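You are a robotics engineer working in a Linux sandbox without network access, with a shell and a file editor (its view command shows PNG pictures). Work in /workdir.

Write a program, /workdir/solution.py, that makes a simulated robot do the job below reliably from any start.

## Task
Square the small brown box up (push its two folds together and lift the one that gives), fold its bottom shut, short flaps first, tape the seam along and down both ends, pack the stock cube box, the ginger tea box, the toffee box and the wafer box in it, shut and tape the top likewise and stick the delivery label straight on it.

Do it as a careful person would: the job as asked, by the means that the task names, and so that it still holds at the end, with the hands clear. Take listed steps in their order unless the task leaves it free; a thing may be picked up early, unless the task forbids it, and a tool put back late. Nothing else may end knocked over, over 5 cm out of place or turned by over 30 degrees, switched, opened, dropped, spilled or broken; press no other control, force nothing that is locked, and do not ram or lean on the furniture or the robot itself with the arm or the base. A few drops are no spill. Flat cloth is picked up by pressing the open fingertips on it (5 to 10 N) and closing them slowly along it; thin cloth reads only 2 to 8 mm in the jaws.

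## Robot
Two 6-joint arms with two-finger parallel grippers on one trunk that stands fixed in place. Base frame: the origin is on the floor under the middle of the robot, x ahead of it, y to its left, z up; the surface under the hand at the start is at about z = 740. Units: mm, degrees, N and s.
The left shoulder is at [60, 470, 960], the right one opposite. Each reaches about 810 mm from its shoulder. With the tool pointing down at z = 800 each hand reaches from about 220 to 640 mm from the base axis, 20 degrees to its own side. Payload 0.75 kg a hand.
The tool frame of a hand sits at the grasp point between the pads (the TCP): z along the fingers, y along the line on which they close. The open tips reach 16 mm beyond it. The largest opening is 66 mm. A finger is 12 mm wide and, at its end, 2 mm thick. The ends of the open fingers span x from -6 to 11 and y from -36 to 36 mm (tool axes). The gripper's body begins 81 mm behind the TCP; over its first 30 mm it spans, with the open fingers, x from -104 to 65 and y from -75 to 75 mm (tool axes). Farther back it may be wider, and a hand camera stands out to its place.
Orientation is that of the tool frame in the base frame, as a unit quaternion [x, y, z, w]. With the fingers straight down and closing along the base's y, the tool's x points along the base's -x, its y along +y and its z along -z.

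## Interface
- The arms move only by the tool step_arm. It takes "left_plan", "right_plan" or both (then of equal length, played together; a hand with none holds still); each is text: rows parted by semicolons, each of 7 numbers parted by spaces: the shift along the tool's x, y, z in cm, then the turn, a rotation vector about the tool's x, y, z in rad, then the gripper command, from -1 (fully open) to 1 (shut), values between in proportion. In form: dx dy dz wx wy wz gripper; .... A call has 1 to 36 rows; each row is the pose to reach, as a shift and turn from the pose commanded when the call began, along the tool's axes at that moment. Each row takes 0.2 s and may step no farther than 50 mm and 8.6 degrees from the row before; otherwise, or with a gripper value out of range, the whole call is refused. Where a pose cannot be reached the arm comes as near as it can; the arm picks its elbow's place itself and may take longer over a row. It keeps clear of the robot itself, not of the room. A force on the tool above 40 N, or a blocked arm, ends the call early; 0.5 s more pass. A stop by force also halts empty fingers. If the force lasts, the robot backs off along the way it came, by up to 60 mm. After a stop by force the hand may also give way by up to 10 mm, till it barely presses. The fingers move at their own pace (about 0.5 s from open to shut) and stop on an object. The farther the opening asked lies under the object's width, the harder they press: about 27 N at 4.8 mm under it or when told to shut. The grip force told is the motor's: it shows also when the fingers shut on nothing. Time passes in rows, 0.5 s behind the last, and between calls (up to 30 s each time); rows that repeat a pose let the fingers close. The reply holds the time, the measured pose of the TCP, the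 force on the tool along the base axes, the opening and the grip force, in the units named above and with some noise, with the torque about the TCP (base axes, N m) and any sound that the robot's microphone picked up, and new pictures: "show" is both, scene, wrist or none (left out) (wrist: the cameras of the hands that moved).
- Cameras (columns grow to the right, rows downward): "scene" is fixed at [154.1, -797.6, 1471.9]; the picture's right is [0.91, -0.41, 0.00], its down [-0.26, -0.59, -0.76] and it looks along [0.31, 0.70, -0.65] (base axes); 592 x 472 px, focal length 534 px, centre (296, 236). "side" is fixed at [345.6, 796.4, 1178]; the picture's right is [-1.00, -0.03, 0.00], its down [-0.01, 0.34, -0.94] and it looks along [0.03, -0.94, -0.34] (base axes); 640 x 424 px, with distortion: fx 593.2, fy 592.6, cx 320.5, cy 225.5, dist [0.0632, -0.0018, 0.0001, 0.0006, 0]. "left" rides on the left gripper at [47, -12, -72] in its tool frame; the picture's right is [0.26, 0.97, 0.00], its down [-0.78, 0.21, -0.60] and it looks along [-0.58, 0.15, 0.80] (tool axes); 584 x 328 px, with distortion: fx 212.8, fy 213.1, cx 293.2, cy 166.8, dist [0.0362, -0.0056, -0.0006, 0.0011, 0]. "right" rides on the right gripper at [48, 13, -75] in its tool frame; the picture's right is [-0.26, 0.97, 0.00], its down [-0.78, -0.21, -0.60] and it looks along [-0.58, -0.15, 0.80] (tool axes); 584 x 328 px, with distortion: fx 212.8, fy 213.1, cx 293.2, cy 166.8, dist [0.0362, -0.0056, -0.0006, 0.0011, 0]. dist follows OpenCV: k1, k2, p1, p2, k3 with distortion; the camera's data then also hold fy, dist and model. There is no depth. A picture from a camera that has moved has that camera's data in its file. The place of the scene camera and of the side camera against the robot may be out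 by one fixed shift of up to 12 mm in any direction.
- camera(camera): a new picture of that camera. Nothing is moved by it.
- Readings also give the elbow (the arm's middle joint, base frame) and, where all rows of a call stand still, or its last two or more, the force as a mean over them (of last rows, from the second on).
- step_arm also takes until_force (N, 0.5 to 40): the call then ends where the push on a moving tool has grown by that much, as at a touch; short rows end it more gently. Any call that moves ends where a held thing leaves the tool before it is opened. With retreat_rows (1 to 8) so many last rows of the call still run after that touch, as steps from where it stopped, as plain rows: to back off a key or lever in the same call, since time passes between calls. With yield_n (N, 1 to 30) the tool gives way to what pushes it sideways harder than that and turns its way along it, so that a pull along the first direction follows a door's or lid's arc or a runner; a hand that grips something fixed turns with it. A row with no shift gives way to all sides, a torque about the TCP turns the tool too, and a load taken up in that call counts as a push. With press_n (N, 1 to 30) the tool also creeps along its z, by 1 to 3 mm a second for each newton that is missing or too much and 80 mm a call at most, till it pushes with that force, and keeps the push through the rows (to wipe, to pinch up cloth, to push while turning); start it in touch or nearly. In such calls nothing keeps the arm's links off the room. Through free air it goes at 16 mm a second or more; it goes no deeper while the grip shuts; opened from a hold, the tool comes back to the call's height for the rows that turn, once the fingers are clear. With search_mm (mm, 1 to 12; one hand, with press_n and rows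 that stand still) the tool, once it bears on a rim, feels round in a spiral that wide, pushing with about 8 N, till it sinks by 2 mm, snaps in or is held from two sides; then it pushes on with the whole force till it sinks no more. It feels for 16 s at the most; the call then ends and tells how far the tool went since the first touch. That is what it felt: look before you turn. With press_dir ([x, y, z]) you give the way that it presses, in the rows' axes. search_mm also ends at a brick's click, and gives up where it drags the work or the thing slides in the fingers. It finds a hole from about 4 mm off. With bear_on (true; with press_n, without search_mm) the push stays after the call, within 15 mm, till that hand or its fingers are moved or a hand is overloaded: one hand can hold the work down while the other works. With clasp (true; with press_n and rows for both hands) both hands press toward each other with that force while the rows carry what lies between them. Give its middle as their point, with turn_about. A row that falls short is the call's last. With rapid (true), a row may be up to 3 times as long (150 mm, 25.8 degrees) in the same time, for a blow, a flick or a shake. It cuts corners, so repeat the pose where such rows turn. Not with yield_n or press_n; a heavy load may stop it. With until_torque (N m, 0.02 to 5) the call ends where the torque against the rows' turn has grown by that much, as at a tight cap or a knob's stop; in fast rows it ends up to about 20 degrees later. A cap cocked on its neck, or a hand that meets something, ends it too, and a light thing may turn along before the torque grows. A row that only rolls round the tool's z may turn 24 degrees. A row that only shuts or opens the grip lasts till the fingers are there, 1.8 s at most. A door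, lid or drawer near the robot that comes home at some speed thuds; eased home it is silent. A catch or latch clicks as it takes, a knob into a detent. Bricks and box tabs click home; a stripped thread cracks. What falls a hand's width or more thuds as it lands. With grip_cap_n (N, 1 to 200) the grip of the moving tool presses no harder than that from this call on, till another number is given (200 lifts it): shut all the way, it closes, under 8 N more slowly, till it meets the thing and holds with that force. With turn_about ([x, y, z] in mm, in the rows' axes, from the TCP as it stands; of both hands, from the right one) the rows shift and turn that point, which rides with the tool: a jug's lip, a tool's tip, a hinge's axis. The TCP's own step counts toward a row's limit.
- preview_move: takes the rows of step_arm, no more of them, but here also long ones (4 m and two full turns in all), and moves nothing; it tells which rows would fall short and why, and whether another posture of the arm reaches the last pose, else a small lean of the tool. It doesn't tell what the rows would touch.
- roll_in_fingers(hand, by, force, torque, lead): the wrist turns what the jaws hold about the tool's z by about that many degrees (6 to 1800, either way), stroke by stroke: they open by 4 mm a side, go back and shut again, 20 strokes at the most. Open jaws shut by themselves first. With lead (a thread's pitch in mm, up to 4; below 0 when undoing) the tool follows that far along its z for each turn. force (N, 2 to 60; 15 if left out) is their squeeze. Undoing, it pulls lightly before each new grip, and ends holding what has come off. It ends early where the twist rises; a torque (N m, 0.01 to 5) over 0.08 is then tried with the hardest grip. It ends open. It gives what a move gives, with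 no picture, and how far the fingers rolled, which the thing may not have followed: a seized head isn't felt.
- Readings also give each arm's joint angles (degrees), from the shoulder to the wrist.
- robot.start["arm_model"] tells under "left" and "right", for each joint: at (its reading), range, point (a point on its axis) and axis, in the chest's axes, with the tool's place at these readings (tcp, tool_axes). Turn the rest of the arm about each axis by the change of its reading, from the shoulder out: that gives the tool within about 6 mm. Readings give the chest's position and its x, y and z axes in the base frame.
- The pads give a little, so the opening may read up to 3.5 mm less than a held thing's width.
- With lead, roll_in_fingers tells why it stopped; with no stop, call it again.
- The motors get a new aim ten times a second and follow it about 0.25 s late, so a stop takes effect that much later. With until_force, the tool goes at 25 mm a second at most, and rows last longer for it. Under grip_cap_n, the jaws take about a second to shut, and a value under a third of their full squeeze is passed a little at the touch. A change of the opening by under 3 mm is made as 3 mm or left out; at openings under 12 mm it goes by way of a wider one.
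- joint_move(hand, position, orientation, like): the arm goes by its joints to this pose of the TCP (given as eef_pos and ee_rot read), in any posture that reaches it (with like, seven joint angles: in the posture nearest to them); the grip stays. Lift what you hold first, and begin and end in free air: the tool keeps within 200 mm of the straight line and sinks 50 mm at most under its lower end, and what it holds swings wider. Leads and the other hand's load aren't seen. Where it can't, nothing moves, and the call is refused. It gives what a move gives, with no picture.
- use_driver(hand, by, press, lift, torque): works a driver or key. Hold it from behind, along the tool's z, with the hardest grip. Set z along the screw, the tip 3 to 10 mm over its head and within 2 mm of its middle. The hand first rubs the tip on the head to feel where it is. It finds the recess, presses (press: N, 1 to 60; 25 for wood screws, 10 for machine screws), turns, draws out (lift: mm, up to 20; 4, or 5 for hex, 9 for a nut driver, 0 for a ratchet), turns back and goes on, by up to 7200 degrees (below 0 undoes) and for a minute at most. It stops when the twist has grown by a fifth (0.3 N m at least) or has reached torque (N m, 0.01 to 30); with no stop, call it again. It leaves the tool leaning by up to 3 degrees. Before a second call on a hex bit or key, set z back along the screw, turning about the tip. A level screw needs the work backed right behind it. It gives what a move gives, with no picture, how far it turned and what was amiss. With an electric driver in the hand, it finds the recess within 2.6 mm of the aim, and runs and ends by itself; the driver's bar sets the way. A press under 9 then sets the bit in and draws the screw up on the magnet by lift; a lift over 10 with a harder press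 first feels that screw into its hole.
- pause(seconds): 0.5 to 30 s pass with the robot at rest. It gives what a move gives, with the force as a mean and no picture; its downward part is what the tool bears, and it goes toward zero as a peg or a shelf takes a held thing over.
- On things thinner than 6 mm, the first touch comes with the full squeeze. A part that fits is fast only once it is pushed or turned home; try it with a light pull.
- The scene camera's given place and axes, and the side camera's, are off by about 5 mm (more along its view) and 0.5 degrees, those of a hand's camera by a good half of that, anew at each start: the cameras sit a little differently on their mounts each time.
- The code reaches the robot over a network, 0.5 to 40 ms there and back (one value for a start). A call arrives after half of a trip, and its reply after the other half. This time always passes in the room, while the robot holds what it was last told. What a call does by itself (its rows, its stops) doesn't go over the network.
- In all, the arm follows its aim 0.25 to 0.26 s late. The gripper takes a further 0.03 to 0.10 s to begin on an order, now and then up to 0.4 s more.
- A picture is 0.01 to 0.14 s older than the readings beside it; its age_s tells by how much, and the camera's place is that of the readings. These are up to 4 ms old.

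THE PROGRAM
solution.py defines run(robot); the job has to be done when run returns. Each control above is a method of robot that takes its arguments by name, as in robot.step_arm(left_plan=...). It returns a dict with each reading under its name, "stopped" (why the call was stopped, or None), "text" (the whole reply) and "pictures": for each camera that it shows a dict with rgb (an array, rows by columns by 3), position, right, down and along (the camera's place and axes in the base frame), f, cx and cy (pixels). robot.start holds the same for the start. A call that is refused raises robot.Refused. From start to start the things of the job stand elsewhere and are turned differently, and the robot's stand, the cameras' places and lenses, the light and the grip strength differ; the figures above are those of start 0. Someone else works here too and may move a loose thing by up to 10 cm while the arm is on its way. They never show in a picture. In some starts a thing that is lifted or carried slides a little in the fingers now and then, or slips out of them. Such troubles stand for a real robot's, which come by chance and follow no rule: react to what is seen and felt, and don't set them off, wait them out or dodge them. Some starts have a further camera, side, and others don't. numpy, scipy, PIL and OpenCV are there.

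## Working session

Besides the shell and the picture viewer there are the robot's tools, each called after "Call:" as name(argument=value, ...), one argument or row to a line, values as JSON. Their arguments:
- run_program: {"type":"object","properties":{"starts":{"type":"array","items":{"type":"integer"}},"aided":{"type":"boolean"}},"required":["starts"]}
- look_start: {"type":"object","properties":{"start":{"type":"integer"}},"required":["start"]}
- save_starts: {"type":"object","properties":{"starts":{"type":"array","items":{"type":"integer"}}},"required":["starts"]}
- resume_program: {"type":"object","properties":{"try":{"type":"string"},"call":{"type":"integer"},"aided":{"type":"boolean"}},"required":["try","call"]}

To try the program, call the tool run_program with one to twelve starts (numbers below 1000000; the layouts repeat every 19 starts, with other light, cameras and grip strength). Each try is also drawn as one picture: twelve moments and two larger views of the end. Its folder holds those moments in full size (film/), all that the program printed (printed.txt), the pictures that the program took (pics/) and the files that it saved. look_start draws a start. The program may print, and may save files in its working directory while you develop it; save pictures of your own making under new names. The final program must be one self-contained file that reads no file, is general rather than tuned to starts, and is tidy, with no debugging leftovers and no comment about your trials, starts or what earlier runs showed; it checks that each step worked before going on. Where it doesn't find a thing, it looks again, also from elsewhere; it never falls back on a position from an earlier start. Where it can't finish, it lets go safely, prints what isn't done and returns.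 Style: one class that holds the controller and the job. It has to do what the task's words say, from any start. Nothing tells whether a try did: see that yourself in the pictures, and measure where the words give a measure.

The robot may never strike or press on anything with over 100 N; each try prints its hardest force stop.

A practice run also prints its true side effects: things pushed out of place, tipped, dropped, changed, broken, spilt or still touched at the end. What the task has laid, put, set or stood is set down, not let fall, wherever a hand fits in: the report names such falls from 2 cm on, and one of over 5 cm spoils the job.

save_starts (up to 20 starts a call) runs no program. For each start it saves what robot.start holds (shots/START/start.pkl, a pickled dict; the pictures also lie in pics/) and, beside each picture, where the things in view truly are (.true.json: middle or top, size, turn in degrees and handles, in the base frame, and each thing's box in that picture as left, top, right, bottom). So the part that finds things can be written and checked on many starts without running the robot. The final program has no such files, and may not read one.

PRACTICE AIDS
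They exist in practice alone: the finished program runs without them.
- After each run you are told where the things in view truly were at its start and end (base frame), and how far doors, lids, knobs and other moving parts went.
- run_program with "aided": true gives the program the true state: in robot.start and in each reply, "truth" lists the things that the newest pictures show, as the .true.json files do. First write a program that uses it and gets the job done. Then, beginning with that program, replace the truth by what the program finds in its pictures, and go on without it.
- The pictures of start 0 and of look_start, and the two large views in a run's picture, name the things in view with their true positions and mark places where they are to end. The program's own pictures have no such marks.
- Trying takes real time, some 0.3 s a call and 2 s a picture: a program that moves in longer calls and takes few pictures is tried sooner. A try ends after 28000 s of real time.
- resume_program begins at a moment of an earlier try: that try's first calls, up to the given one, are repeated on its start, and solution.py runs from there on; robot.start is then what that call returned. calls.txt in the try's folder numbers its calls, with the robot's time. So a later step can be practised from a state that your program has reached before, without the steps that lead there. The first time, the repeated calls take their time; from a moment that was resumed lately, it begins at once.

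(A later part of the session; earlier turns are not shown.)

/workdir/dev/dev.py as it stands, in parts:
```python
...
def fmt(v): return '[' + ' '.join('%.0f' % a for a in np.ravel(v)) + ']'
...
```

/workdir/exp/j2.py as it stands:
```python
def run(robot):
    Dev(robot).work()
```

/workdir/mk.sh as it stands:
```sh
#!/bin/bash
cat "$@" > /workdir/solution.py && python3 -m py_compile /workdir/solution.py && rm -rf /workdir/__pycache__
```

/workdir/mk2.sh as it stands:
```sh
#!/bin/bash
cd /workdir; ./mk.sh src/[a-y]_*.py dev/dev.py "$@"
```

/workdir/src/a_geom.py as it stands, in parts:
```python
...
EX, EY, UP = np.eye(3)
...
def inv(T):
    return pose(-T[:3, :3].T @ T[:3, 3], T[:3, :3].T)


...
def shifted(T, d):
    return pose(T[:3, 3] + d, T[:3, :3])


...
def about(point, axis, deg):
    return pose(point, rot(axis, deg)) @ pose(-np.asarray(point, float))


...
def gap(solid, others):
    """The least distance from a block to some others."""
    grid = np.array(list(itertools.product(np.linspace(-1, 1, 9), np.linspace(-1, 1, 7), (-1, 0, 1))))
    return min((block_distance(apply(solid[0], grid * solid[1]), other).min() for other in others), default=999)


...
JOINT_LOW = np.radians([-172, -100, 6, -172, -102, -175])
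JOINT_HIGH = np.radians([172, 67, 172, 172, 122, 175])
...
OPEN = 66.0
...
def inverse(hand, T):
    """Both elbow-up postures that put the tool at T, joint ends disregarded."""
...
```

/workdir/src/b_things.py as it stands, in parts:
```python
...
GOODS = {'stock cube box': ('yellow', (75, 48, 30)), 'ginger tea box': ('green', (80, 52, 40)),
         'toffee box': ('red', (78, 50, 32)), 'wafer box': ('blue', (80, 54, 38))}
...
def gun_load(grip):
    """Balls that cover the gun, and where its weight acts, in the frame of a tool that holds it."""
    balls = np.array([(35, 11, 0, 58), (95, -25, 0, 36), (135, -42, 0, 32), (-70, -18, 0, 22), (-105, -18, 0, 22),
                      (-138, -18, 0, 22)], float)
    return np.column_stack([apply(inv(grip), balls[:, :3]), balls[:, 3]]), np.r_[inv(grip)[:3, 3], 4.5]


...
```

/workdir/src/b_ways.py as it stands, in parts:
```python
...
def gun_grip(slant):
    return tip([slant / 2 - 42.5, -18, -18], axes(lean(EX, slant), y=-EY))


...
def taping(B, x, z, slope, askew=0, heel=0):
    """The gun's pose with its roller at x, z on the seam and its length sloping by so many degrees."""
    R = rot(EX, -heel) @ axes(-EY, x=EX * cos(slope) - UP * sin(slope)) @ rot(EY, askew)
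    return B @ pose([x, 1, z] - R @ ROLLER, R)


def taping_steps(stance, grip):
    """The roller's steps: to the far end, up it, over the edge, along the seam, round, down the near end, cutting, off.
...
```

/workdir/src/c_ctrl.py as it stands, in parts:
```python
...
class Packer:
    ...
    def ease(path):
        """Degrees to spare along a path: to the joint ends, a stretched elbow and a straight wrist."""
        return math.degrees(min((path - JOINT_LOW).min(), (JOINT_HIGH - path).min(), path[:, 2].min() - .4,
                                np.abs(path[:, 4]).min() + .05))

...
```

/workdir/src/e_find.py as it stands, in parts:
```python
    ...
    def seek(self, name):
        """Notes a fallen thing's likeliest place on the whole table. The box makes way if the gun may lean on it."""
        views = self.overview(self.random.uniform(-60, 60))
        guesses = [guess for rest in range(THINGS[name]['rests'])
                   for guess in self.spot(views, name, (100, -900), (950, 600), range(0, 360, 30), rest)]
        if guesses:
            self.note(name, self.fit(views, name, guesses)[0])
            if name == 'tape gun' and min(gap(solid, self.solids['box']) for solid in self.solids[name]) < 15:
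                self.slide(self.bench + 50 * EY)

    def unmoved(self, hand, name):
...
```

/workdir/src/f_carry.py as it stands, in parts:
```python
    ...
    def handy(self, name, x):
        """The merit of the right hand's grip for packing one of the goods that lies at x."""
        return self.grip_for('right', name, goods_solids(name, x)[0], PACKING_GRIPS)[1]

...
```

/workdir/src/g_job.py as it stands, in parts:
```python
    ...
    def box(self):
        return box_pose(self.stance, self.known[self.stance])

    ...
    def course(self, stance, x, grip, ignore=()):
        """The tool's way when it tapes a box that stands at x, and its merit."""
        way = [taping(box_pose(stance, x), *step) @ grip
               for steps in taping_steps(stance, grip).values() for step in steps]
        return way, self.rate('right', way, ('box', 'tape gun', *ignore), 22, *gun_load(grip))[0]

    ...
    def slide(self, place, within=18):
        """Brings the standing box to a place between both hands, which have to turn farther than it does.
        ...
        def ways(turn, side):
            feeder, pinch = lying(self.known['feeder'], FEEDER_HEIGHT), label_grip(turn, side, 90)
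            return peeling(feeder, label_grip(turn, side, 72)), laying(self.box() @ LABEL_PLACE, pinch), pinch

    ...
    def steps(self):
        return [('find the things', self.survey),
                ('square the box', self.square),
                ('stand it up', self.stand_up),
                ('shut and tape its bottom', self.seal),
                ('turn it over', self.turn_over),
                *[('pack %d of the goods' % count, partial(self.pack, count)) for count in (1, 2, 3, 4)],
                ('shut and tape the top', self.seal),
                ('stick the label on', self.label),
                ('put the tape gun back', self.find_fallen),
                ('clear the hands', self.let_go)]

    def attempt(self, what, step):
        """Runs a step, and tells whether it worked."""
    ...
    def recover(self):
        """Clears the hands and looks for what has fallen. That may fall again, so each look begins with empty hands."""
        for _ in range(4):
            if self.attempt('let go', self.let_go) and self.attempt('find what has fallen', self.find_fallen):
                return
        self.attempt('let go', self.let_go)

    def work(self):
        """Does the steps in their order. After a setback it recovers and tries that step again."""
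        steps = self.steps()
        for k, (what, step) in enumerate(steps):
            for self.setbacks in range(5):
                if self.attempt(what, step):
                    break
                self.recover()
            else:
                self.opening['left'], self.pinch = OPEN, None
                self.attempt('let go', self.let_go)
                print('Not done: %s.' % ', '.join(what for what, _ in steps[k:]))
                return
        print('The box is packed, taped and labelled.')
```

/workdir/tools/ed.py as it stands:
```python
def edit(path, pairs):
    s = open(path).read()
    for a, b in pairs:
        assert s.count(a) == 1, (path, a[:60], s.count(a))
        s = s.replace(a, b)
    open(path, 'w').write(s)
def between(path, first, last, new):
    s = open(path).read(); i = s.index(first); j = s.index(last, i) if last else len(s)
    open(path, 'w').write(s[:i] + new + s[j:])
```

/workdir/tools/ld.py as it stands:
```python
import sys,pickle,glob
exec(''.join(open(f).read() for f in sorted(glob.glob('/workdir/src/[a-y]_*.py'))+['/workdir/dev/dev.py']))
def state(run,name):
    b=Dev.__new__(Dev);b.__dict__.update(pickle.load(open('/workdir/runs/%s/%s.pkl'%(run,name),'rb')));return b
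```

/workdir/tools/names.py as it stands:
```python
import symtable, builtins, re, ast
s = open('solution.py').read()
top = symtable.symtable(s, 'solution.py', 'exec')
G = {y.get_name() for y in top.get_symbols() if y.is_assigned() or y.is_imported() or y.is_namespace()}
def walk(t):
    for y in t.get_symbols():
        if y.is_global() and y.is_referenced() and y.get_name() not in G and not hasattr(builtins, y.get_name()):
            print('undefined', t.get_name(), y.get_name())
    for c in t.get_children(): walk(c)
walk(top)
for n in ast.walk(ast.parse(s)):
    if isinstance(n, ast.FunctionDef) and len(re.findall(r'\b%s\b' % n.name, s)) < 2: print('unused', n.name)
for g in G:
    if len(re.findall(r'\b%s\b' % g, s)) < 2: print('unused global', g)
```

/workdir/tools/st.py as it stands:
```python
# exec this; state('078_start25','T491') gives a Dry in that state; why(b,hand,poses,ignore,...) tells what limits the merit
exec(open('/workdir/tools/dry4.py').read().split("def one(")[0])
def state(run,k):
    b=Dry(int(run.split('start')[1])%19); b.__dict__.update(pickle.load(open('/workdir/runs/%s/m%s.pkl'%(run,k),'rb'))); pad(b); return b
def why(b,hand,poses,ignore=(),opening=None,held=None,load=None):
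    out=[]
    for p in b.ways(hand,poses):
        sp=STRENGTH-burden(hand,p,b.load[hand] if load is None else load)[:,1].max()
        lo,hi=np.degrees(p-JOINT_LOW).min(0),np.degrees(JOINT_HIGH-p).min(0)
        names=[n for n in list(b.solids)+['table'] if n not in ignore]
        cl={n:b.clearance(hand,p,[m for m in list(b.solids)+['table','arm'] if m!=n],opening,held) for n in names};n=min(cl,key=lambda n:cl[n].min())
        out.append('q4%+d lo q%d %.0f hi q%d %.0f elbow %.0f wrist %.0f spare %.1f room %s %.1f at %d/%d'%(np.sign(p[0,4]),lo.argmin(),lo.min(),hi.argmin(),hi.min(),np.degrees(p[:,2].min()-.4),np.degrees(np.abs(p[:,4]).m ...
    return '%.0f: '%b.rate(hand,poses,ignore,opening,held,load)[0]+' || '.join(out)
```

```bash
cd /workdir && python3 - <<'E'
exec(open('/workdir/tools/ed.py').read())
edit('/workdir/src/e_find.py',[
("""        \"\"\"Notes a fallen thing's likeliest place on the whole table. The box makes way if the gun may lean on it.\"\"\"
""","""        \"\"\"Looks over the whole table for a thing that has fallen, and notes its likeliest place.\"\"\"
"""),
("""            if name == 'tape gun' and min(gap(solid, self.solids['box']) for solid in self.solids[name]) < 15:
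                self.slide(self.bench + 50 * EY)
""",""),
])
edit('/workdir/src/g_job.py',[
("""                ('stick the label on', self.label),
                ('put the tape gun back', self.find_fallen),
                ('clear the hands', self.let_go)]
""","""                ('stick the label on', self.label)]
"""),
])
between('/workdir/src/g_job.py','    def work(self):',None,'''    def achieve(self, what, step):
        """Runs a step, and tells whether it worked in the end. After each setback it recovers and tries again."""
        for self.setbacks in range(5):
            if self.attempt(what, step):
                return True
            self.recover()
        return False

    def work(self):
        """Does the steps in their order, as far as it can, clears the hands and tells what is not done."""
        steps = self.steps()
        while steps and self.achieve(*steps[0]):
            del steps[0]
        self.opening['left'], self.pinch = OPEN, None
        self.recover()
        undone = [what for what, _ in steps] + ['pick up the fallen %s' % name for name in self.dropped]
        if not self.attempt('let go', self.let_go):
            undone.append('clear the hands')
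        print('Not done: %s.' % ', '.join(undone) if undone else 'The box is packed, taped and labelled.')
''')
E
./lg 102_start248 118 256 | grep -v "^fit\|^SAW\|settle\|^>.*rip" | cut -c1-200; grep -n "def taping" -A32 src/b_ways.py
```

```text
118 reach/travel:1098 L [321 -68 1026] e[0 0 4] F[-2 4 -1] w65.8 lbf 90
119 seal/shut:2001 L [305 -98 935] e[-5 -11 40] F[-4 0 19] w64.7 bbf 90 btf -2 fbf 86 small [384 -27 865] y148 t89
120 seal/shut:2002 R [322 -212 1029] e[1 -2 3] F[0 0 -2]
129 take_gun/take:1422 R [409 -551 811] e[1 2 3] F[1 -1 2] w44.0
132 take_gun/take:1425 R [407 -553 765] e[-1 -1 -1] F[2 0 2] w44.0
133 take/jaws:1426 R [407 -553 765] e[-1 -1 -1] F[1 -1 3] w22.1 g20
134 tape/take_gun:2101 R [423 -613 858] e[-1 -1 1] F[1 0 -6] w21.9 red t [470 -595 866] y18 t73
135 tape/take_gun:2101 R [422 -613 885] e[-2 0 -2] F[1 1 -7] w21.9 red t [469 -595 892] y19 t78
136 reach/travel:1098 R [593 -437 1103] e[1 0 -2] F[5 -2 -4] w21.9 red t [567 -398 1119] y111 t65
137 reach/travel:1098 R [463 -329 1118] e[0 0 -2] F[3 1 -3] w21.9 red t [454 -323 1074] y114 t84
138 reach/travel:1098 R [553 -196 1143] e[-1 0 -1] F[-6 -1 -4] w21.9 red t [542 -176 1101] y132 t104
139 reach/travel:1098 R [591 -262 1014] e[0 0 0] F[-3 0 -4] w21.9 red t [571 -246 976] y145 t92
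141 reach/travel:1098 R [462 -331 1116] e[-1 1 -4] F[3 1 -4] w21.9 red t [452 -321 1073] y115 t84
142 reach/travel:1098 R [552 -346 1194] e[0 1 -3] F[-5 0 -6] w21.9 red t [537 -299 1202] y97 t73
143 reach/travel:1098 R [449 -519 1108] e[0 1 -1] F[-2 2 -4] w21.9 red t [481 -494 1137] y29 t67
144 reach/travel:1098 R [423 -614 890] e[-1 -2 3] F[-2 1 -2] w21.9 red t [470 -595 897] y20 t78
145 put_back/put:1439 R [399 -540 768] e[1 0 2] F[2 -2 -4] w21.9 red t [443 -516 771] y6 t1
147 put_back/put:1441 R [409 -555 768] e[1 -2 3] F[-3 1 -1] w22.0 red t [444 -518 771] y26 t2
148 put/jaws:1443 R [409 -554 768] e[1 -1 2] F[-2 1 1] w43.9 g0 red t [444 -519 769] y26 t0
149 put_back/put:1444 R [408 -554 876] e[0 -1 0] F[-1 0 -2] w43.9
155 take_gun/take:1422 R [413 -556 809] e[2 0 1] F[1 0 1] w43.9 small [386 -26 865] y148 t89
158 take_gun/take:1425 R [409 -555 767] e[-2 1 1] F[0 1 3] w43.9
159 take/jaws:1426 R [408 -555 766] e[-3 1 0] F[1 0 3] w21.9 g20
160 tape/take_gun:2101 R [427 -616 856] e[1 -1 -2] F[3 -2 -6] w21.9 red t [473 -598 862] y16 t73
161 tape/take_gun:2101 R [426 -616 885] e[-1 0 -2] F[0 2 -7] w21.9 red t [472 -597 893] y17 t78
162 reach/travel:1098 R [486 -350 1011] e[-2 0 -5] F[2 0 -6] w21.9 red t [452 -323 1030] y129 t63
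163 reach/travel:1098 R [458 -297 1155] e[0 1 3] F[0 0 -3] w21.9 red t [456 -287 1109] y107 t92
164 reach/travel:1098 R [460 -290 1154] e[-1 1 -2] F[-4 -1 -5] w21.9 red t [456 -277 1110] y109 t92
165 reach/travel:1098 R [592 -265 1013] e[0 -1 -1] F[-6 1 -3] w21.9 red t [570 -246 974] y144 t92
167 reach/travel:1098 R [461 -295 1166] e[-1 2 -3] F[4 0 -3] w21.9 red t [464 -283 1119] y95 t98
168 reach/travel:1098 R [491 -310 1164] e[0 0 -1] F[-5 0 -5] w21.9 red t [480 -275 1129] y106 t88
169 reach/travel:1098 R [601 -455 1217] e[1 0 -1] F[-5 2 -5] w21.9 red t [595 -439 1266] y4 t83
170 reach/travel:1098 R [428 -615 886] e[2 1 -1] F[-4 4 -2] w21.9 red t [476 -594 892] y20 t79
171 put_back/put:1439 R [402 -544 767] e[0 0 2] F[0 -1 0] w21.9 red t [449 -520 770] y5 t1
173 put_back/put:1441 R [412 -557 768] e[1 -1 2] F[-2 1 0] w21.9 red t [450 -519 770] y24 t1
174 put/jaws:1443 R [412 -557 768] e[1 -1 2] F[-3 0 2] w43.9 g0 red t [451 -521 769] y24 t0
175 put_back/put:1444 R [412 -557 876] e[1 -1 0] F[0 0 -4] w43.9
TROUBLE 175 shut and tape its bottom RuntimeError('the tape gun keeps slipping') ['seal:2212', 'tape:2152']
MARK T176 call 176
177 let_go:2319 L [302 -59 1004] e[0 0 -1] F[3 -6 -1] w65.8 bbf 53 fbf 50 lw 88 small [383 -8 866] y151 t90
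184 go_to_any/travel:1084 R [497 -219 958] e[-1 1 3] F[-5 -3 -1] ftf 5
TAPED 1 False
192 slide/clasp:1795 L [366 23 849] e[1 -2 3] F[-4 4 1] w65.8 R [266 -150 850] e[-1 -1 1] F[-2 -2 2]
194 slide/clasp:1797 L [366 19 845] e[7 5 -1] F[-1 9 1] w65.8 R [271 -141 846] e[-2 -3 -3] F[-6 -10 0]
195 slide/clasp:1798 L [390 -9 903] e[0 0 -3] F[0 0 -3] w65.8 R [252 -215 910] e[0 0 1] F[1 -1 0] btf 0 small [370 -48 866] y147 t90
199 shut/fold:1938 R [315 -224 1005] e[1 1 2] F[0 0 1]
200 shut/fold:1939 R [351 -171 938] e[1 0 10] F[-1 2 6] bbf 90 small [372 -43 866] y148 t90
202 seal/shut:2001 L [313 -102 936] e[6 -7 41] F[0 -1 17] w65.7 fbf 90
203 seal/shut:2002 R [317 -220 1027] e[1 1 -1] F[1 -1 -2] small [371 -45 866] y148 t90
211 take_gun/take:1422 R [416 -559 808] e[-1 -3 0] F[1 -1 3] w43.8
214 take_gun/take:1425 R [416 -558 768] e[-1 -1 2] F[1 0 2] w43.8
215 take/jaws:1426 R [417 -558 768] e[0 -2 2] F[1 0 4] w21.9 g20
216 tape/take_gun:2101 R [431 -618 857] e[1 -1 0] F[0 1 -6] w21.8 red t [477 -599 864] y14 t73
217 tape/take_gun:2101 R [429 -618 885] e[-1 -1 -2] F[0 0 -7] w21.8 red t [475 -599 892] y15 t78
218 reach/travel:1098 R [556 -591 1272] e[1 0 -5] F[4 -3 -2] w21.8 red t [554 -588 1319] y-76 t94
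219 reach/travel:1098 R [488 -328 1158] e[0 -1 -2] F[5 0 -3] w21.8 red t [479 -298 1122] y107 t87
220 reach/travel:1098 R [459 -294 1162] e[-2 1 -3] F[3 2 -4] w21.8 red t [461 -282 1118] y102 t96
221 reach/travel:1098 R [587 -274 1010] e[-1 -1 -3] F[-5 0 -3] w21.8 red t [567 -257 973] y148 t91
223 tape/roll:2110 R [588 -277 951] e[-3 -1 -1] F[0 0 -2] w21.8 phi 149 t90 roller [133 1 21] fk [133 -2 17] box [-1 6 0]
224 roll_on/roll:2110 R [576 -275 953] e[5 -10 1] F[10 -5 -5] w22.0 phi 147 t90 roller [125 -1 15] fk [123 -1 16] box [-1 6 0]
225 roll_on/roll:2110 R [581 -276 970] e[3 -7 2] F[2 -2 -6] w23.0 phi 150 t91 roller [125 0 40] fk [120 -1 55] box [-1 6 0]
226 tape/roll:2110 R [488 -213 1108] e[0 1 -4] F[6 1 -3] w21.8 phi 108 t90 roller [101 7 76] fk [104 0 76] box [0 6 0]
228 land/roll:2110 R [409 -166 1113] e[-1 -1 12] F[4 0 4] w21.8 phi 95 t90 roller [48 4 66] fk [55 4 64] box [0 6 0]
229 seal/tape:2163 L [390 -76 934] e[2 -7 41] F[2 -2 18] w65.7
230 tape/roll:2110 R [281 -91 1112] e[-3 -3 10] F[3 0 3] w21.8 phi 97 t89 roller [-105 -3 66] fk [-97 -1 62] box [0 6 0]
231 tape/roll:2110 R [122 -25 1090] e[-2 -1 -1] F[1 -4 -5] w21.8 phi 52 t95 roller [-129 -4 46] fk [-131 -1 59] box [0 7 0]
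232 tape/roll:2110 R [57 49 974] e[-3 -1 0] F[1 -3 -3] w22.4 phi 10 t91 roller [-127 -7 36] fk [-133 -1 56] box [0 7 0]
234 roll_on/roll:2110 R [67 41 966] e[-11 1 1] F[-6 8 -6] w25.3 phi 18 t93 roller [-129 -14 4] fk [-117 1 56] box [0 7 0]
235 roll_on/roll:2110 R [55 50 936] e[-8 1 -3] F[-6 6 -9] w25.6 phi 7 t95 roller [-128 -14 11] fk [-126 1 65] box [0 7 0]
236 roll_on/roll:2110 R [54 52 961] e[-2 -2 -4] F[-2 1 -7] w25.6 phi 4 t95 roller [-128 -15 43] fk [-129 -2 99] box [0 7 0]
237 roll_on/roll:2110 R [79 36 964] e[-1 -2 -1] F[-3 5 -5] w24.6 phi -1 t95 roller [-97 -21 66] fk [-100 -2 110] box [0 7 0]
238 roll_on/roll:2110 R [96 27 941] e[0 -2 3] F[0 -2 1] w21.8 phi -7 t91 roller [-77 -22 63] fk [-79 -1 71] box [0 7 0]
> 238 heard: snap
239 roll_on/roll:2110 R [56 51 962] e[1 -2 -3] F[1 0 -7] w21.8 phi -7 t91 roller [-126 -23 81] fk [-127 -1 90] box [0 7 0]
240 roll_on/roll:2110 R [75 37 966] e[-8 0 1] F[-6 8 -8] w24.9 phi 20 t90 roller [-132 -41 -1] fk [-110 1 46] box [0 7 0]
241 roll_on/roll:2110 R [67 42 936] e[-8 0 -3] F[-6 7 -7] w25.5 small [373 -45 866] y149 t90 phi 10 t94 roller [-128 -43 2] fk [-112 1 58] box [3 7 0]
242 seal/tape/cut/<genexpr>/roll:2110 R [150 -22 1045] e[-7 1 2] F[-6 6 -4] w26.4 phi 59 t82 roller [-136 -64 4] fk [-77 0 34] box [4 6 0]
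243 seal/tape/cut/<genexpr>/roll:2110 R [150 -22 1044] e[-10 3 2] F[-6 7 -2] w26.7 box [4 7 0]
244 seal/tape/cut/<genexpr>/roll:2110 R [153 -24 1048] e[-10 2 5] F[-8 6 -2] w27.3 phi 61 t82 roller [-138 -61 3] fk [-71 3 38] box [4 6 0]
245 tape/roll:2110 R [122 -3 1086] e[-1 0 -2] F[1 1 -7] w24.6 phi 68 t82 roller [-195 -46 30] fk [-152 -2 47] box [4 6 0]
246 seal/tape:2170 L [422 4 1014] e[0 -1 0] F[6 -5 0] w65.8
247 reach/travel:1098 R [443 -300 1163] e[1 1 -3] F[-3 -2 -5] w21.8 red t [445 -278 1111] y91 t93
248 reach/travel:1098 R [564 -406 1271] e[-1 0 -2] F[-4 0 -6] w21.8 red t [557 -351 1295] y95 t83
249 reach/travel:1098 R [537 -518 1088] e[-1 1 1] F[-4 4 -5] w21.8 red t [578 -498 1126] y12 t68
250 reach/travel:1098 R [430 -618 887] e[0 -1 0] F[0 0 -2] w21.8 red t [486 -596 890] y15 t78
251 put_back/put:1439 R [410 -545 769] e[2 -1 3] F[1 -1 0] w21.8 red t [466 -522 769] y3 t0
253 put_back/put:1441 R [418 -557 768] e[1 -1 2] F[-3 3 3] w21.9 red t [465 -518 769] y22 t0
254 put/jaws:1443 R [417 -557 765] e[0 0 -1] F[-2 0 2] w43.9 g0
255 put_back/put:1444 R [415 -557 874] e[-1 0 -2] F[0 -1 -2] w43.9
TROUBLE 255 shut and tape its bottom RuntimeError('the tape was not cut') ['seal:2212', 'tape:2174']
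MARK T256 call 256
146:def taping(B, x, z, slope, askew=0, heel=0):
147-    """The gun's pose with its roller at x, z on the seam and its length sloping by so many degrees."""
148-    R = rot(EX, -heel) @ axes(-EY, x=EX * cos(slope) - UP * sin(slope)) @ rot(EY, askew)
149-    return B @ pose([x, 1, z] - R @ ROLLER, R)
150-
151-
152:def taping_steps(stance, grip):
153-    """The roller's steps: to the far end, up it, over the edge, along the seam, round, down the near end, cutting, off.
154-
155-    The jaws bear little twist, so on each end the gun points at the wall as nearly as table and stand allow.
156-    """
157-    askew = max(0, math.degrees(math.asin(grip[0, 2])) - 7)
158-    first, last = ((5, 0, 0), (7, 0, 0)) if stance == 'inverted' else ((11, 0, 12), (17, 0, 14))
159-    return dict(come=[(136, 70, 146), (134, 20, 150)],
160-                up=[(131, 20, 150), (111, 20, 150), (111, 58, 157)],
161-                over=[(112, 86, 140), (105, 80, 108)],
162-                start=[(104, 77, 100), (97, 66, 97), (94, 51, 94), (56, 51, 94)],
163-                along=[(-92, 51, 94)],
164-                round=[(-108, 58, 94, askew / 2), *[(-128, 66, a, askew) for a in (84, 70, 56)],
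165-                       (-127, 65, 28), (-129, 62, *first)],
166-                down=[(-129, 53, *first), (-108, 53, *first), (-108, 20, *last)],
167-                cut=[(-113, 14, 44), (-112, 5, 56, askew / 3)],
168-                off=[(-141, 7, 56, askew / 3), (-150, 50, 56, askew / 3)])
169-
170-
171-def clasping(hand, stance, x, place, along, pitch):
172-    """An open hand lies against a long wall, its large camera up, and goes with the box from x to another place."""
173-    B, E, z = box_pose(stance, x), box_pose(stance, place), 36 if stance == 'upright' else -30
174-    steps = [(B, 35, 25), (B, 10, 0), (B, -2, 0), (pose(E[:3, 3], between(B, E, .3)[:3, :3]), -2, 0),
175-             (E, -2, 0), (E, 14, 0), (E, 34, 60)]
176-    return [F @ tip([along, SIDE[hand] * (78.5 + away), z + up], axes(lean(-SIDE[hand] * EY, 90 - pitch), x=-UP))
177-            for F, away, up in steps]
178-
179-
180-def towing(B, flap, far, slant, side):
181-    """The right hand pinches a standing long flap and draws the box along its seam by it."""
182-    grip = B @ flap @ tip([0, 0, 45], axes(lean(EY, slant), y=side * EX))
183-    end = shifted(grip, far * B[:3, 0])
184-    return [back(grip, 75), grip, end, back(end, 75)]
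```

```bash
cd /workdir && ./lg 102_start253 196 214 | cut -c1-200; cat > /tmp/a.py <<'E'
exec(open('/workdir/tools/st.py').read())
b=state('102_start253','T211')
print('box',b.known[b.stance],'bench',b.bench,'seat',b.seat,'q',np.degrees(b.wanted['right']))
steps=taping_steps(b.stance,b.grip)
for k in ('along','round','down','cut','off'):
    for s in steps[k]:
        T=taping(b.box(),*s)@b.grip
        print(k,fmt(s),[fmt(np.degrees(q-b.offset['right'])) for q in inverse('right',shifted(T,-b.base['right']))])
print(np.degrees(JOINT_LOW),np.degrees(JOINT_HIGH))
for sl in (15,11,7): print(sl,why(b,'right',b.course(b.stance,b.known[b.stance],gun_grip(sl))[0],('box','tape gun'),22,*gun_load(gun_grip(sl))))
E
python3 /tmp/a.py
```

```text
196 tape/take_gun:2101 R [362 -647 825] e[-1 1 1] F[-3 4 -2] w21.8 red t [399 -644 833] y-4 t59
197 tape/take_gun:2101 R [362 -659 885] e[-1 1 -2] F[-1 1 -8] w21.8 red t [398 -658 893] y0 t78
198 reach/travel:1098 R [513 -423 1178] e[3 0 -4] F[5 -3 -4] w21.8 red t [469 -389 1196] y123 t79
199 reach/travel:1098 R [477 -304 1135] e[1 0 -4] F[3 0 -4] w21.8 red t [461 -300 1089] y102 t93
200 reach/travel:1098 R [524 -284 1175] e[0 1 -2] F[-5 -1 -5] w21.8 red t [509 -271 1129] y106 t102
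201 reach/travel:1098 R [609 -256 1014] e[0 1 0] F[-7 0 -4] w21.8 small [372 -40 866] y149 t90 red t [573 -240 977] y141 t94
203 tape/roll:2110 R [612 -261 955] e[0 0 1] F[0 0 -3] w21.8 phi 149 t90 roller [125 -5 26] fk [135 0 18] box [-8 -5 0]
204 roll_on/roll:2110 R [600 -260 955] e[8 -11 1] F[14 -3 -5] w21.9 phi 146 t91 roller [119 -6 17] fk [126 0 14] box [-8 -5 0]
> 204 heard: rip
205 roll_on/roll:2110 R [604 -258 972] e[1 -3 2] F[-6 1 -3] w21.9 phi 155 t91 roller [110 -7 60] fk [119 0 58] box [-8 -5 0]
> 205 heard: rip
206 tape/roll:2110 R [511 -199 1113] e[1 0 -3] F[6 1 -4] w21.8 phi 107 t90 roller [95 -6 80] fk [104 1 77] box [-8 -5 0]
208 land/roll:2110 R [431 -153 1114] e[1 -2 11] F[4 1 2] w21.8 phi 95 t90 roller [42 -7 66] fk [58 4 62] box [-8 -5 0]
> 208 heard: rip, rip
209 seal/tape:2163 L [406 -67 936] e[2 -8 43] F[3 -2 20]
210 tape/roll:2110 R [305 -77 1114] e[2 -2 11] F[3 2 2] w21.8 phi 97 t90 roller [-109 -8 66] fk [-94 6 63] box [-8 -5 0]
> 210 heard: rip, rip, rip, rip
TROUBLE 210 shut and tape its bottom RuntimeError('a move is out of reach') ['seal:2212', 'tape:2165', 'roll:2110', 'move:1051']
MARK T211 call 211
212 let_go:2319 L [422 -28 1004] e[0 -1 1] F[2 -2 -1]
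213 let_go:2319 R [282 -117 1130] e[1 1 -1] F[3 4 -4] w21.8 red t [278 -129 1083] y152 t90
214 reach/travel:1098 R [493 -320 1173] e[1 0 -4] F[0 0 -3] w21.8 red t [485 -314 1126] y79 t103
> 214 heard: snap
box [ 341.6 -104.4  -30.9    0.3   89.9   91.6   90.2   90.7] bench [ 355. -130.  -34.] seat [-10.8   4.5  -0.4   1.1  -0.5] q [  58.4  -14.7  121.7 -154.1   -4.4  161.6]
along [-92 51 94] ['[58 -15 122 26 5 -18]', '[58 -15 122 -154 -4 162]']
round [-108 58 94 7] ['[63 -20 130 -158 7 166]', '[63 -20 130 22 -7 -14]']
round [-128 66 84 15] ['[78 -22 135 -128 26 131]', '[78 -22 135 52 -25 -49]']
round [-128 66 70 15] ['[89 -17 132 -115 37 108]', '[89 -17 132 65 -37 -72]']
round [-128 66 56 15] ['[98 -10 129 -111 47 94]', '[98 -10 129 69 -47 -86]']
round [-127 65 28] ['[106 16 103 -92 65 58]', '[106 16 103 88 -65 -122]']
round [-129 62 5 0 0] ['[110 32 99 -99 76 50]', '[110 32 99 81 -76 -130]']
down [-129 53 5 0 0] ['[110 33 99 -99 77 52]', '[110 33 99 81 -76 -128]']
down [-108 53 5 0 0] ['[109 31 103 -101 76 54]', '[109 31 103 79 -75 -126]']
down [-108 20 7 0 0] ['[108 34 104 -102 76 59]', '[108 34 104 78 -76 -121]']
cut [-113 14 44] ['[100 9 114 -94 54 75]', '[100 9 114 86 -54 -105]']
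cut [-112 5 56 5] ['[94 -1 125 -105 46 93]', '[94 -1 125 75 -45 -87]']
off [-141 7 56 5] ['[98 2 121 -101 49 90]', '[98 2 121 79 -48 -90]']
off [-150 50 56 5] ['[100 -1 115 -92 49 79]', '[100 -1 115 88 -48 -101]']
[-172. -100.    6. -172. -102. -175.] [172.  67. 172. 172. 122. 175.]
15 22: q4-1 lo q4 30 hi q1 28 elbow 64 wrist 11 spare 1.2 room stand 28.2 at 51/63
11 24: q4-1 lo q4 31 hi q1 29 elbow 67 wrist 18 spare 1.3 room stand 27.6 at 48/60
7 25: q4-1 lo q4 33 hi q1 30 elbow 71 wrist 23 spare 1.4 room stand 26.9 at 47/59
```

```bash
cd /workdir && cat > /tmp/a.py <<'E'
exec(open('/workdir/tools/st.py').read())
b=state('102_start253','T211')
old=taping_steps
def new(stance,grip):
    s=old(stance,grip); askew = max(0, math.degrees(math.asin(grip[0, 2])) - 7)
    s['along']=[(-92,51,94,max(0,askew-9))]; s['round'][0]=(-108,58,94,max(askew/2,askew-5)); return s
for stance in ('inverted','upright'):
  for dx in ([0,0,0],[-13,25,3],[-15,0,0],[10,30,0],[0,0,5]):
    x=np.r_[b.bench+dx,0,90,90,90,90]; out=''
    for f in (old,new):
        taping_steps=f; out+=' |'
        for sl in (11,15,18,21,24,27,30):
            g=inv(shifted(about([2,0,4],EY,11-sl),[2,0,0])@inv(gun_grip(11)))
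            P=[p for p in b.ways('right',b.course(stance,x,g)[0]) if p[0,4]<0]
            out+=' %3.0f'%b.ease(P[0]) if P else '   -'
    print(stance,dx,out)
E
python3 /tmp/a.py; cat tools/gseat.py | head -30
```

```text
inverted [0, 0, 0]  |  17  11   -   -   5   -   - |  17  11   9   9   8   8   8
inverted [-13, 25, 3]  |  17  11   6   -   4   -   - |  17  11   9   9   9   9   8
inverted [-15, 0, 0]  |  17  10   -   -   -   -   - |  17  10   8   8   7   7   -
inverted [10, 30, 0]  |  17  11   5   -   -   -   - |  17  11   9   9   8   8   8
inverted [0, 0, 5]  |  19  15  13  12  10   9   7 |  19  15  14  14  15  15  15
upright [0, 0, 0]  |  20  20  19  16  11   7   - |  20  20  19  18  18  17  16
upright [-13, 25, 3]  |  20  19  18  16  11   7   - |  20  19  18  18  17  16  15
upright [-15, 0, 0]  |  22  22  21  16  11   6   - |  22  22  21  21  20  19  18
upright [10, 30, 0]  |  19  18  18  16  11   6   - |  19  18  18  17  16  15  14
upright [0, 0, 5]  |  16  15  14  14  12  11  10 |  16  15  14  14  12  11  10
exec(open('/workdir/tools/ld.py').read())
for run in sys.argv[1:]:
    d='/workdir/runs/%s/'%run;b=state(run,sorted(glob.glob(d+'m*.pkl'))[-1].split('/')[-1][:-4])
    f=open(d+'paths.pkl','rb');Q={}
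    while 1:
        try:n,h,p,q=pickle.load(f)
        except EOFError:break
        if h=='right':Q[n]=q
    print(run)
    for l in open(d+'log.txt'):
        m=re.match(r'(\d+) (\S+) t=(\d+).* R .* w(2[0-9.]+).*red t \[(.*?)\] y(\S+) t(\d+)',l);g=re.match(r'\d+ \S*gun/take/jaws.* g(\d+)',l)
        if g:print(' G',g[1],end=': ')
        if m and 'draw' not in m[2]:
            n=int(m[1]);q=Q[min(k for k in Q if k>n)];T=b.tool('right',q);c=np.array(m[5].split(),float)
            print(n,'put'*('put' in m[2]),fmt(apply(inv(T),c)),'up',fmt(10*T[2,:3]),end='; ')
        if 'held thing' in l and l[0]=='>':print('DROP')
    print()
```

```bash
cd /workdir && python3 - <<'E'
exec(open('/workdir/tools/ed.py').read())
edit('/workdir/src/b_ways.py',[
("""on each end the gun points at the wall as nearly as table and stand allow.
""","""on each end the gun points at the wall as nearly as table and stand allow.
    The more slanted the grip, the more askew the gun has to go round, or the wrist would come straight.
"""),
("along=[(-92, 51, 94)],","along=[(-92, 51, 94, max(0, askew - 9))],"),
("round=[(-108, 58, 94, askew / 2), *","round=[(-108, 58, 94, max(askew / 2, askew - 5)), *"),
])
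edit('/workdir/src/g_job.py',[
("'the tape gun keeps slipping'","'the arm cannot take the gun round the box as it sits in the hand'"),
])
E
./lg 102_start252 222 240 | cut -c1-200; cat > /tmp/a.py <<'E'
exec(open('/workdir/tools/st.py').read())
for run,k in (('102_start252','T236'),('101_start241','T357')):
    b=state(run,k)
    print(run,'box',fmt(b.known['upright']),b.packed)
    for n in GOODS:
        if n in b.solids:
            print(n,fmt(b.known[n]),'%.0f'%b.handy(n,b.known[n]))
E
python3 /tmp/a.py;  ./lg 101_start241 240 252 | cut -c1-220; ./lg 101_start241 345 358 | cut -c1-200
```

```text
222 put/settle:1440 L [314 0 803] e[-1 0 -2] F[0 0 1] w45.9
223 shift_goods/put:1441 L [314 0 764] e[-1 0 1] F[0 0 3] w46.0 stock [310 -4 755] y-165 t1
224 put/jaws:1443 L [314 1 762] e[-1 0 -1] F[0 -1 2] g0
225 shift_goods/put:1444 L [314 1 867] e[-1 0 -6] F[1 0 -3]
fit 228 see/fit:1302 [ 310.4 0.1 -164.5 0. ] hits [62] of [62] doubt 0.4
SAW stock cube box [310 0 -164 0] error [0 4 1]
230 lift_goods/take:1422 R [292 -5 807] e[-1 0 -2] F[0 -1 1] w65.8 stock [340 -79 755] y-167 t0
231 take/settle:1423 R [293 -5 806] e[0 0 -3] F[1 1 1] w65.8
fit 232 take/unmoved:1424 [ 310.4 0.1 -164.5 0. ] hits [0] of [87] doubt 4.0
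233 lift_goods/take:1431 R [284 -8 871] e[-3 -1 -6] F[0 0 -2] w65.8
fit 235 see/fit:1302 [342.3 -76.5 12.7 0. ] hits [25] of [39] doubt 0.9
SAW stock cube box [342 -77 13 0] error [2 3 0]
TROUBLE 235 pack 1 of the goods RuntimeError('the right hand cannot get at its work') ['pack:1890', 'lift_goods:1485', 'take:1414', 'plan:1410', 'reach:1095']
MARK T236 call 236
fit 240 see/fit:1302 [ 362.6 -215.4 -3.3 0.6 1.1 -23.6 2.9 -26.9] hits [113] of [137] doubt 0.4
SAW upright [363 -215 -3 1 1 -24 3 -27] error [4 6 1]
102_start252 box [363 -215 -3 0 1 -25 3 -27] {}
stock cube box [342 -77 13 0] -90
ginger tea box [249 191 -5 0] -999
toffee box [401 121 4 0] -999
wafer box [390 271 88 0] -999
101_start241 box [368 -240 4 -1 3 -13 1 -24] {(-1, 1): 'stock cube box', (1, -1): 'ginger tea box'}
toffee box [491 15 2 0] -999
wafer box [517 151 -9 0] -999
240 reach/travel:1097 R [317 -245 891] e[-1 0 -1] F[4 1 1] w65.8 btf 1
> 241 right hand out of reach, approached as far as the arm can: row 3 (row 3: the arm would meet the robot's body; short by 12.0 mm and 3.0 degrees)
> 244 right hand out of reach, approached as far as the arm can: row 2 (row 2: the arm would meet the robot's body; short by 8.0 mm and 2.0 degrees)
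> 247 right hand out of reach, approached as far as the arm can: row 1 (row 1: the arm would meet the robot's body; short by 4.0 mm and 1.0 degrees)
TROUBLE 249 turn it over RuntimeError('the right arm could not follow') ['turn_over:1774', 'together:1568', 'reach:1097', 'travel:1077', 'travel:1077', 'travel:1076']
MARK T250 call 250
251 let_go:2320 L [411 31 888] e[-1 -1 -2] F[5 -4 -3]
252 let_go:2320 R [275 -284 905] e[-1 0 1] F[0 0 -4] w65.8
345 reach/travel:1097 R [400 -242 994] e[-2 -1 1] F[3 2 -1] w51.1 ginge [411 -254 972] y4 t18
fit 346 put/unmoved:1436 [ 367.4 -240.3 4.4 -1.4 -2.4 -22.5 5.4 -21.3] hits [104] of [116] doubt 0.6
347 pack/put:1438 R [413 -264 829] e[1 -1 1] F[0 1 1] w51.1 ginge [421 -275 807] y4 t18
348 put/settle:1439 R [412 -264 828] e[1 -1 0] F[0 0 0] w51.1
349 pack/put:1440 R [414 -265 796] e[0 0 1] F[-1 1 4] w51.1 ginge [422 -276 774] y4 t18
350 put/jaws:1442 R [414 -266 796] e[0 -1 1] F[1 1 1] w61.0 g0 ginge [422 -279 767] y4 t0
351 pack/put:1443 R [402 -241 993] e[0 -1 0] F[0 0 -1] w61.0
MARK 7 call 352
fit 354 see/fit:1301 [ 368.5 -240.3 4.3 -1.5 2.7 -12.8 1.1 -24.3] hits [102] of [118] doubt 0.5
SAW upright [368 -240 4 -1 3 -13 1 -24] error [-3 2 0]
fit 356 see/fit:1301 [490.6 14.6 1.6 0. ] hits [65] of [65] doubt 0.4
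SAW toffee box [491 15 2 0] error [-1 7 1]
TROUBLE 356 pack 3 of the goods RuntimeError('the right hand cannot get at its work') ['pack:1889', 'lift_goods:1484', 'take:1420', 'plan:1409', 'reach:1094']
MARK T357 call 357
```

```bash
cd /workdir && python3 tools/names.py; awk 'length>120' src/*.py; ./mk2.sh exp/j2.py; python3 -c "import ast;ast.parse(open('solution.py').read())"; cp -r src bak/src107
```

```text
unused run
unused global run
unused global glob
unused global json
```

Call:
run_program(
  starts=[256,257,258,259,260,261,262,263,264,265],
  aided=true,
)

```text
start 256: the program ran to its end; ended at 1457 s after 533 calls; force stops 0; side effects: none; picture: runs/107_start256/film.png
truly, at the start (base frame, mm): small brown box middle [405.0, -105.0, 742.0], turned -84.0 degrees; stock cube box middle [408.0, 68.0, 755.0], turned 171.0 degrees; small brown box inside top [360.0, -110.0, 818.0], turned -84.0 degrees; ginger tea box middle [328.0, 271.0, 760.0], turned 85.0 degrees; toffee box middle [442.0, 170.0, 756.0], turned 96.0 degrees; wafer box middle [589.0, 260.0, 759.0], turned -172.0 degrees; delivery label middle [610.0, 132.0, 815.0], turned -111.0 degrees; small brown box back wall middle [420.0, -254.0, 751.0], turned to 178.0 degrees (shut 90.0, open 0.0); small brown box front bottom flap middle [316.0, -114.0, 742.0], turned to 0.0 degrees (shut 90.0, open 0.0); small brown box left wall middle [401.0, -70.0, 748.0], turned to 2.0 degrees (shut 90.0, open 0.0); small brown box back bottom flap middle [332.0, -264.0, 751.0], turned to 0.0 degrees (shut 90.0, open 0.0); small brown box left bottom flap middle [316.0, -79.0, 748.0], turned to 0.0 degrees (shut 90.0, open 0.0); small brown box right wall middle [424.0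, -289.0, 744.0], turned to 2.0 degrees (shut 90.0, open 0.0); small brown box right bottom flap middle [339.0, -298.0, 744.0], turned to -0.0 degrees (shut 90.0, open 0.0); small brown box front top flap middle [493.0, -96.0, 742.0], turned to 0.0 degrees (shut 90.0, open 0.0); small brown box left top flap middle [485.0, -61.0, 748.0], turned to 0.0 degrees (shut 90.0, open 0.0)
truly, at the end (base frame, mm): small brown box middle [412.0, -57.0, 792.0], turned -39.0 degrees; stock cube box middle [350.0, -50.0, 762.0], turned -40.0 degrees; small brown box inside top [364.0, -117.0, 748.0], turned -39.0 degrees; ginger tea box middle [430.0, -111.0, 767.0], turned 145.0 degrees; toffee box middle [301.0, -118.0, 763.0], turned -38.0 degrees; wafer box middle [380.0, -177.0, 766.0], turned -40.0 degrees; delivery label middle [379.0, -88.0, 845.0], turned -129.0 degrees; small brown box back top flap middle [340.0, -147.0, 843.0], turned to 90.2 degrees (shut 90.0, open 0.0); small brown box right top flap middle [421.0, -163.0, 839.0], turned to 90.0 degrees (shut 90.0, open 0.0); small brown box back wall middle [316.0, -177.0, 792.0], turned to 90.4 degrees (shut 90.0, open 0.0); small brown box right wall middle [451.0, -187.0, 792.0], turned to 89.6 degrees (shut 90.0, open 0.0)
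truly, parts that move: small brown box back wall turns from 90 (shut) to 0 (open) degrees: 178 at the start, 88.8 to 178 on the way, 90.4 at the end; small brown box front bottom flap turns from 90 (shut) to 0 (open) degrees: 0 at the start, -1.1 to 90.3 on the way, 90 at the end; small brown box left wall turns from 90 (shut) to 0 (open) degrees: 2 at the start, 2 to 91.2 on the way, 89.6 at the end; small brown box back bottom flap turns from 90 (shut) to 0 (open) degrees: 0 at the start, -10 to 90.3 on the way, 90 at the end; small brown box left bottom flap turns from 90 (shut) to 0 (open) degrees: 0 at the start, 0 to 122.7 on the way, 89.7 at the end; small brown box right wall turns from 90 (shut) to 0 (open) degrees: 2 at the start, 2 to 91.2 on the way, 89.6 at the end; small brown box right bottom flap turns from 90 (shut) to 0 (open) degrees: -0 at the start, -0 to 123.2 on the way, 89.7 at the end; small brown box front top flap turns from 90 (shut) to 0 (open) degrees: 0 at the start, -23.2 to 90.3 on the way, 90.3 at the end
Could not shut and tape its bottom: the tape was not cut.
Could not pack 4 of the goods: a move was stopped in row 7 (left hand): the held thing left the tool; the commanded pose is now the measured one.
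Could not pack 4 of the goods: a move was stopped in row 6 (left hand): the held thing left the tool; the commanded pose is now the measured one.
The box is packed, taped and labelled.

start 257: the program ran to its end; ended at 1327 s after 470 calls; force stops 0; side effects: none; picture: runs/107_start257/film.png
truly, at the start (base frame, mm): small brown box middle [375.0, -153.0, 742.0], turned -73.0 degrees; stock cube box middle [352.0, 87.0, 755.0], turned -107.0 degrees; small brown box inside top [332.0, -166.0, 818.0], turned -73.0 degrees; ginger tea box middle [336.0, 238.0, 760.0], turned -14.0 degrees; toffee box middle [447.0, 103.0, 756.0], turned 51.0 degrees; wafer box middle [561.0, -25.0, 759.0], turned -152.0 degrees; delivery label middle [570.0, 118.0, 815.0], turned -63.0 degrees; small brown box back wall middle [418.0, -297.0, 751.0], turned to 178.0 degrees (shut 90.0, open 0.0); small brown box back top flap middle [503.0, -272.0, 751.0], turned to 0.0 degrees (shut 90.0, open 0.0); small brown box right wall middle [428.0, -331.0, 744.0], turned to 2.0 degrees (shut 90.0, open 0.0); small brown box back bottom flap middle [333.0, -322.0, 751.0], turned to 0.0 degrees (shut 90.0, open 0.0); small brown box right top flap middle [509.0, -306.0, 744.0], turned to -0.0 degrees (shut 90.0, open 0.0); small brown box front top flap middle [460.0, -128.0, 742.0], turned to 0.0 degrees (shut 90.0, open 0.0); small brown box left wall middle [365.0, -120.0, 748.0], turned to 2.0 degrees (shut 90.0, open 0.0); small brown box right bottom flap middle [346.0, -355.0, 744.0], turned to -0.0 degrees (shut 90.0, open 0.0); small brown box left top flap middle [446.0, -95.0, 748.0], turned to 0.0 degrees (shut 90.0, open 0.0)
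truly, at the end (base frame, mm): small brown box middle [403.0, -54.0, 792.0], turned -33.0 degrees; stock cube box middle [343.0, -56.0, 762.0], turned -35.0 degrees; small brown box inside top [361.0, -118.0, 748.0], turned -33.0 degrees; ginger tea box middle [426.0, -109.0, 767.0], turned 150.0 degrees; toffee box middle [297.0, -126.0, 763.0], turned -34.0 degrees; wafer box middle [382.0, -180.0, 766.0], turned 145.0 degrees; delivery label middle [375.0, -96.0, 845.0], turned -123.0 degrees; red tape gun middle [428.0, -501.0, 769.0], turned 2.0 degrees; small brown box back top flap middle [340.0, -151.0, 843.0], turned to 90.2 degrees (shut 90.0, open 0.0); small brown box back wall middle [319.0, -183.0, 792.0], turned to 90.3 degrees (shut 90.0, open 0.0); small brown box right top flap middle [423.0, -159.0, 839.0], turned to 90.0 degrees (shut 90.0, open 0.0); small brown box right wall middle [454.0, -180.0, 792.0], turned to 89.7 degrees (shut 90.0, open 0.0); small brown box front top flap middle [382.0, -86.0, 843.0], turned to 90.3 degrees (shut 90.0, open 0.0); small brown box left top flap middle [300.0, -78.0, 839.0], turned to 90.0 degrees (shut 90.0, open 0.0)
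truly, parts that move: small brown box back wall turns from 90 (shut) to 0 (open) degrees: 178 at the start, 90.2 to 178 on the way, 90.3 at the end; small brown box back top flap turns from 90 (shut) to 0 (open) degrees: 0 at the start, -25.4 to 90.3 on the way, 90.2 at the end; small brown box right wall turns from 90 (shut) to 0 (open) degrees: 2 at the start, 2 to 89.8 on the way, 89.7 at the end; small brown box back bottom flap turns from 90 (shut) to 0 (open) degrees: 0 at the start, -9.7 to 90.3 on the way, 90 at the end; small brown box right top flap turns from 90 (shut) to 0 (open) degrees: -0 at the start, -0 to 123.4 on the way, 90 at the end; small brown box front top flap turns from 90 (shut) to 0 (open) degrees: 0 at the start, -24.5 to 90.3 on the way, 90.3 at the end; small brown box left wall turns from 90 (shut) to 0 (open) degrees: 2 at the start, 2 to 89.8 on the way, 89.7 at the end; small brown box right bottom flap turns from 90 (shut) to 0 (open) degrees: -0 at the start, -0 to 121.6 on the way, 89.7 at the end
The box is packed, taped and labelled.

start 258: the program ran to its end; ended at 1635 s after 665 calls; force stops 0; side effects: none; picture: runs/107_start258/film.png
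truly, at the start (base frame, mm): small brown box middle [399.0, -94.0, 742.0], turned -107.0 degrees; stock cube box middle [231.0, 85.0, 755.0], turned 1.0 degrees; small brown box inside top [356.0, -81.0, 818.0], turned -107.0 degrees; ginger tea box middle [359.0, 99.0, 760.0], turned 164.0 degrees; toffee box middle [330.0, 294.0, 756.0], turned -62.0 degrees; wafer box middle [295.0, 193.0, 759.0], turned -5.0 degrees; delivery label middle [482.0, 155.0, 815.0], turned -61.0 degrees; label feeder middle [505.0, 167.0, 777.0], turned -61.0 degrees; small brown box left bottom flap middle [328.0, -36.0, 748.0], turned to 0.0 degrees (shut 90.0, open 0.0); small brown box front bottom flap middle [314.0, -68.0, 742.0], turned to 0.0 degrees (shut 90.0, open 0.0); small brown box back bottom flap middle [270.0, -211.0, 751.0], turned to 0.0 degrees (shut 90.0, open 0.0); small brown box left wall middle [409.0, -61.0, 748.0], turned to 2.0 degrees (shut 90.0, open 0.0); small brown box back wall middle [355.0, -237.0, 751.0], turned to 178.0 degrees (shut 90.0, open 0.0); small brown box right bottom flap middle [263.0, -246.0, 744.0], turned to -0.0 degrees (shut 90.0, open 0.0); small brown box right wall middle [344.0, -271.0, 744.0], turned to 2.0 degrees (shut 90.0, open 0.0); small brown box left top flap middle [491.0, -86.0, 748.0], turned to 0.0 degrees (shut 90.0, open 0.0)
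truly, at the end (base frame, mm): small brown box middle [394.0, -53.0, 792.0], turned -31.0 degrees; stock cube box middle [330.0, -57.0, 762.0], turned 149.0 degrees; small brown box inside top [354.0, -119.0, 748.0], turned -31.0 degrees; ginger tea box middle [416.0, -108.0, 767.0], turned 150.0 degrees; toffee box middle [293.0, -131.0, 763.0], turned -31.0 degrees; wafer box middle [377.0, -180.0, 766.0], turned -33.0 degrees; delivery label middle [374.0, -94.0, 846.0], turned -122.0 degrees; red tape gun middle [466.0, -339.0, 817.0], turned 76.0 degrees; small brown box back top flap middle [335.0, -152.0, 843.0], turned to 90.2 degrees (shut 90.0, open 0.0); small brown box back wall middle [315.0, -185.0, 792.0], turned to 90.2 degrees (shut 90.0, open 0.0); small brown box right top flap middle [418.0, -157.0, 839.0], turned to 89.9 degrees (shut 90.0, open 0.0); small brown box right wall middle [450.0, -177.0, 792.0], turned to 89.8 degrees (shut 90.0, open 0.0); small brown box left top flap middle [291.0, -81.0, 839.0], turned to 89.9 degrees (shut 90.0, open 0.0); small brown box front top flap middle [374.0, -86.0, 843.0], turned to 90.2 degrees (shut 90.0, open 0.0)
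truly, parts that move: small brown box left bottom flap turns from 90 (shut) to 0 (open) degrees: 0 at the start, 0 to 122 on the way, 89.7 at the end; small brown box front bottom flap turns from 90 (shut) to 0 (open) degrees: 0 at the start, -1 to 90.3 on the way, 90 at the end; small brown box back bottom flap turns from 90 (shut) to 0 (open) degrees: 0 at the start, -9.2 to 90.3 on the way, 90 at the end; small brown box left wall turns from 90 (shut) to 0 (open) degrees: 2 at the start, 2 to 91.4 on the way, 89.8 at the end; small brown box back wall turns from 90 (shut) to 0 (open) degrees: 178 at the start, 88.6 to 178 on the way, 90.2 at the end; small brown box right bottom flap turns from 90 (shut) to 0 (open) degrees: -0 at the start, -0 to 124 on the way, 89.7 at the end; small brown box right wall turns from 90 (shut) to 0 (open) degrees: 2 at the start, 2 to 91.4 on the way, 89.8 at the end; small brown box left top flap turns from 90 (shut) to 0 (open) degrees: 0 at the start, 0 to 122.7 on the way, 89.9 at the end
Could not shut and tape the top: a move was stopped in row 21 (right hand): the held thing left the tool; the commanded pose is now the measured one.
Could not find what has fallen: the tape gun is not to be seen.
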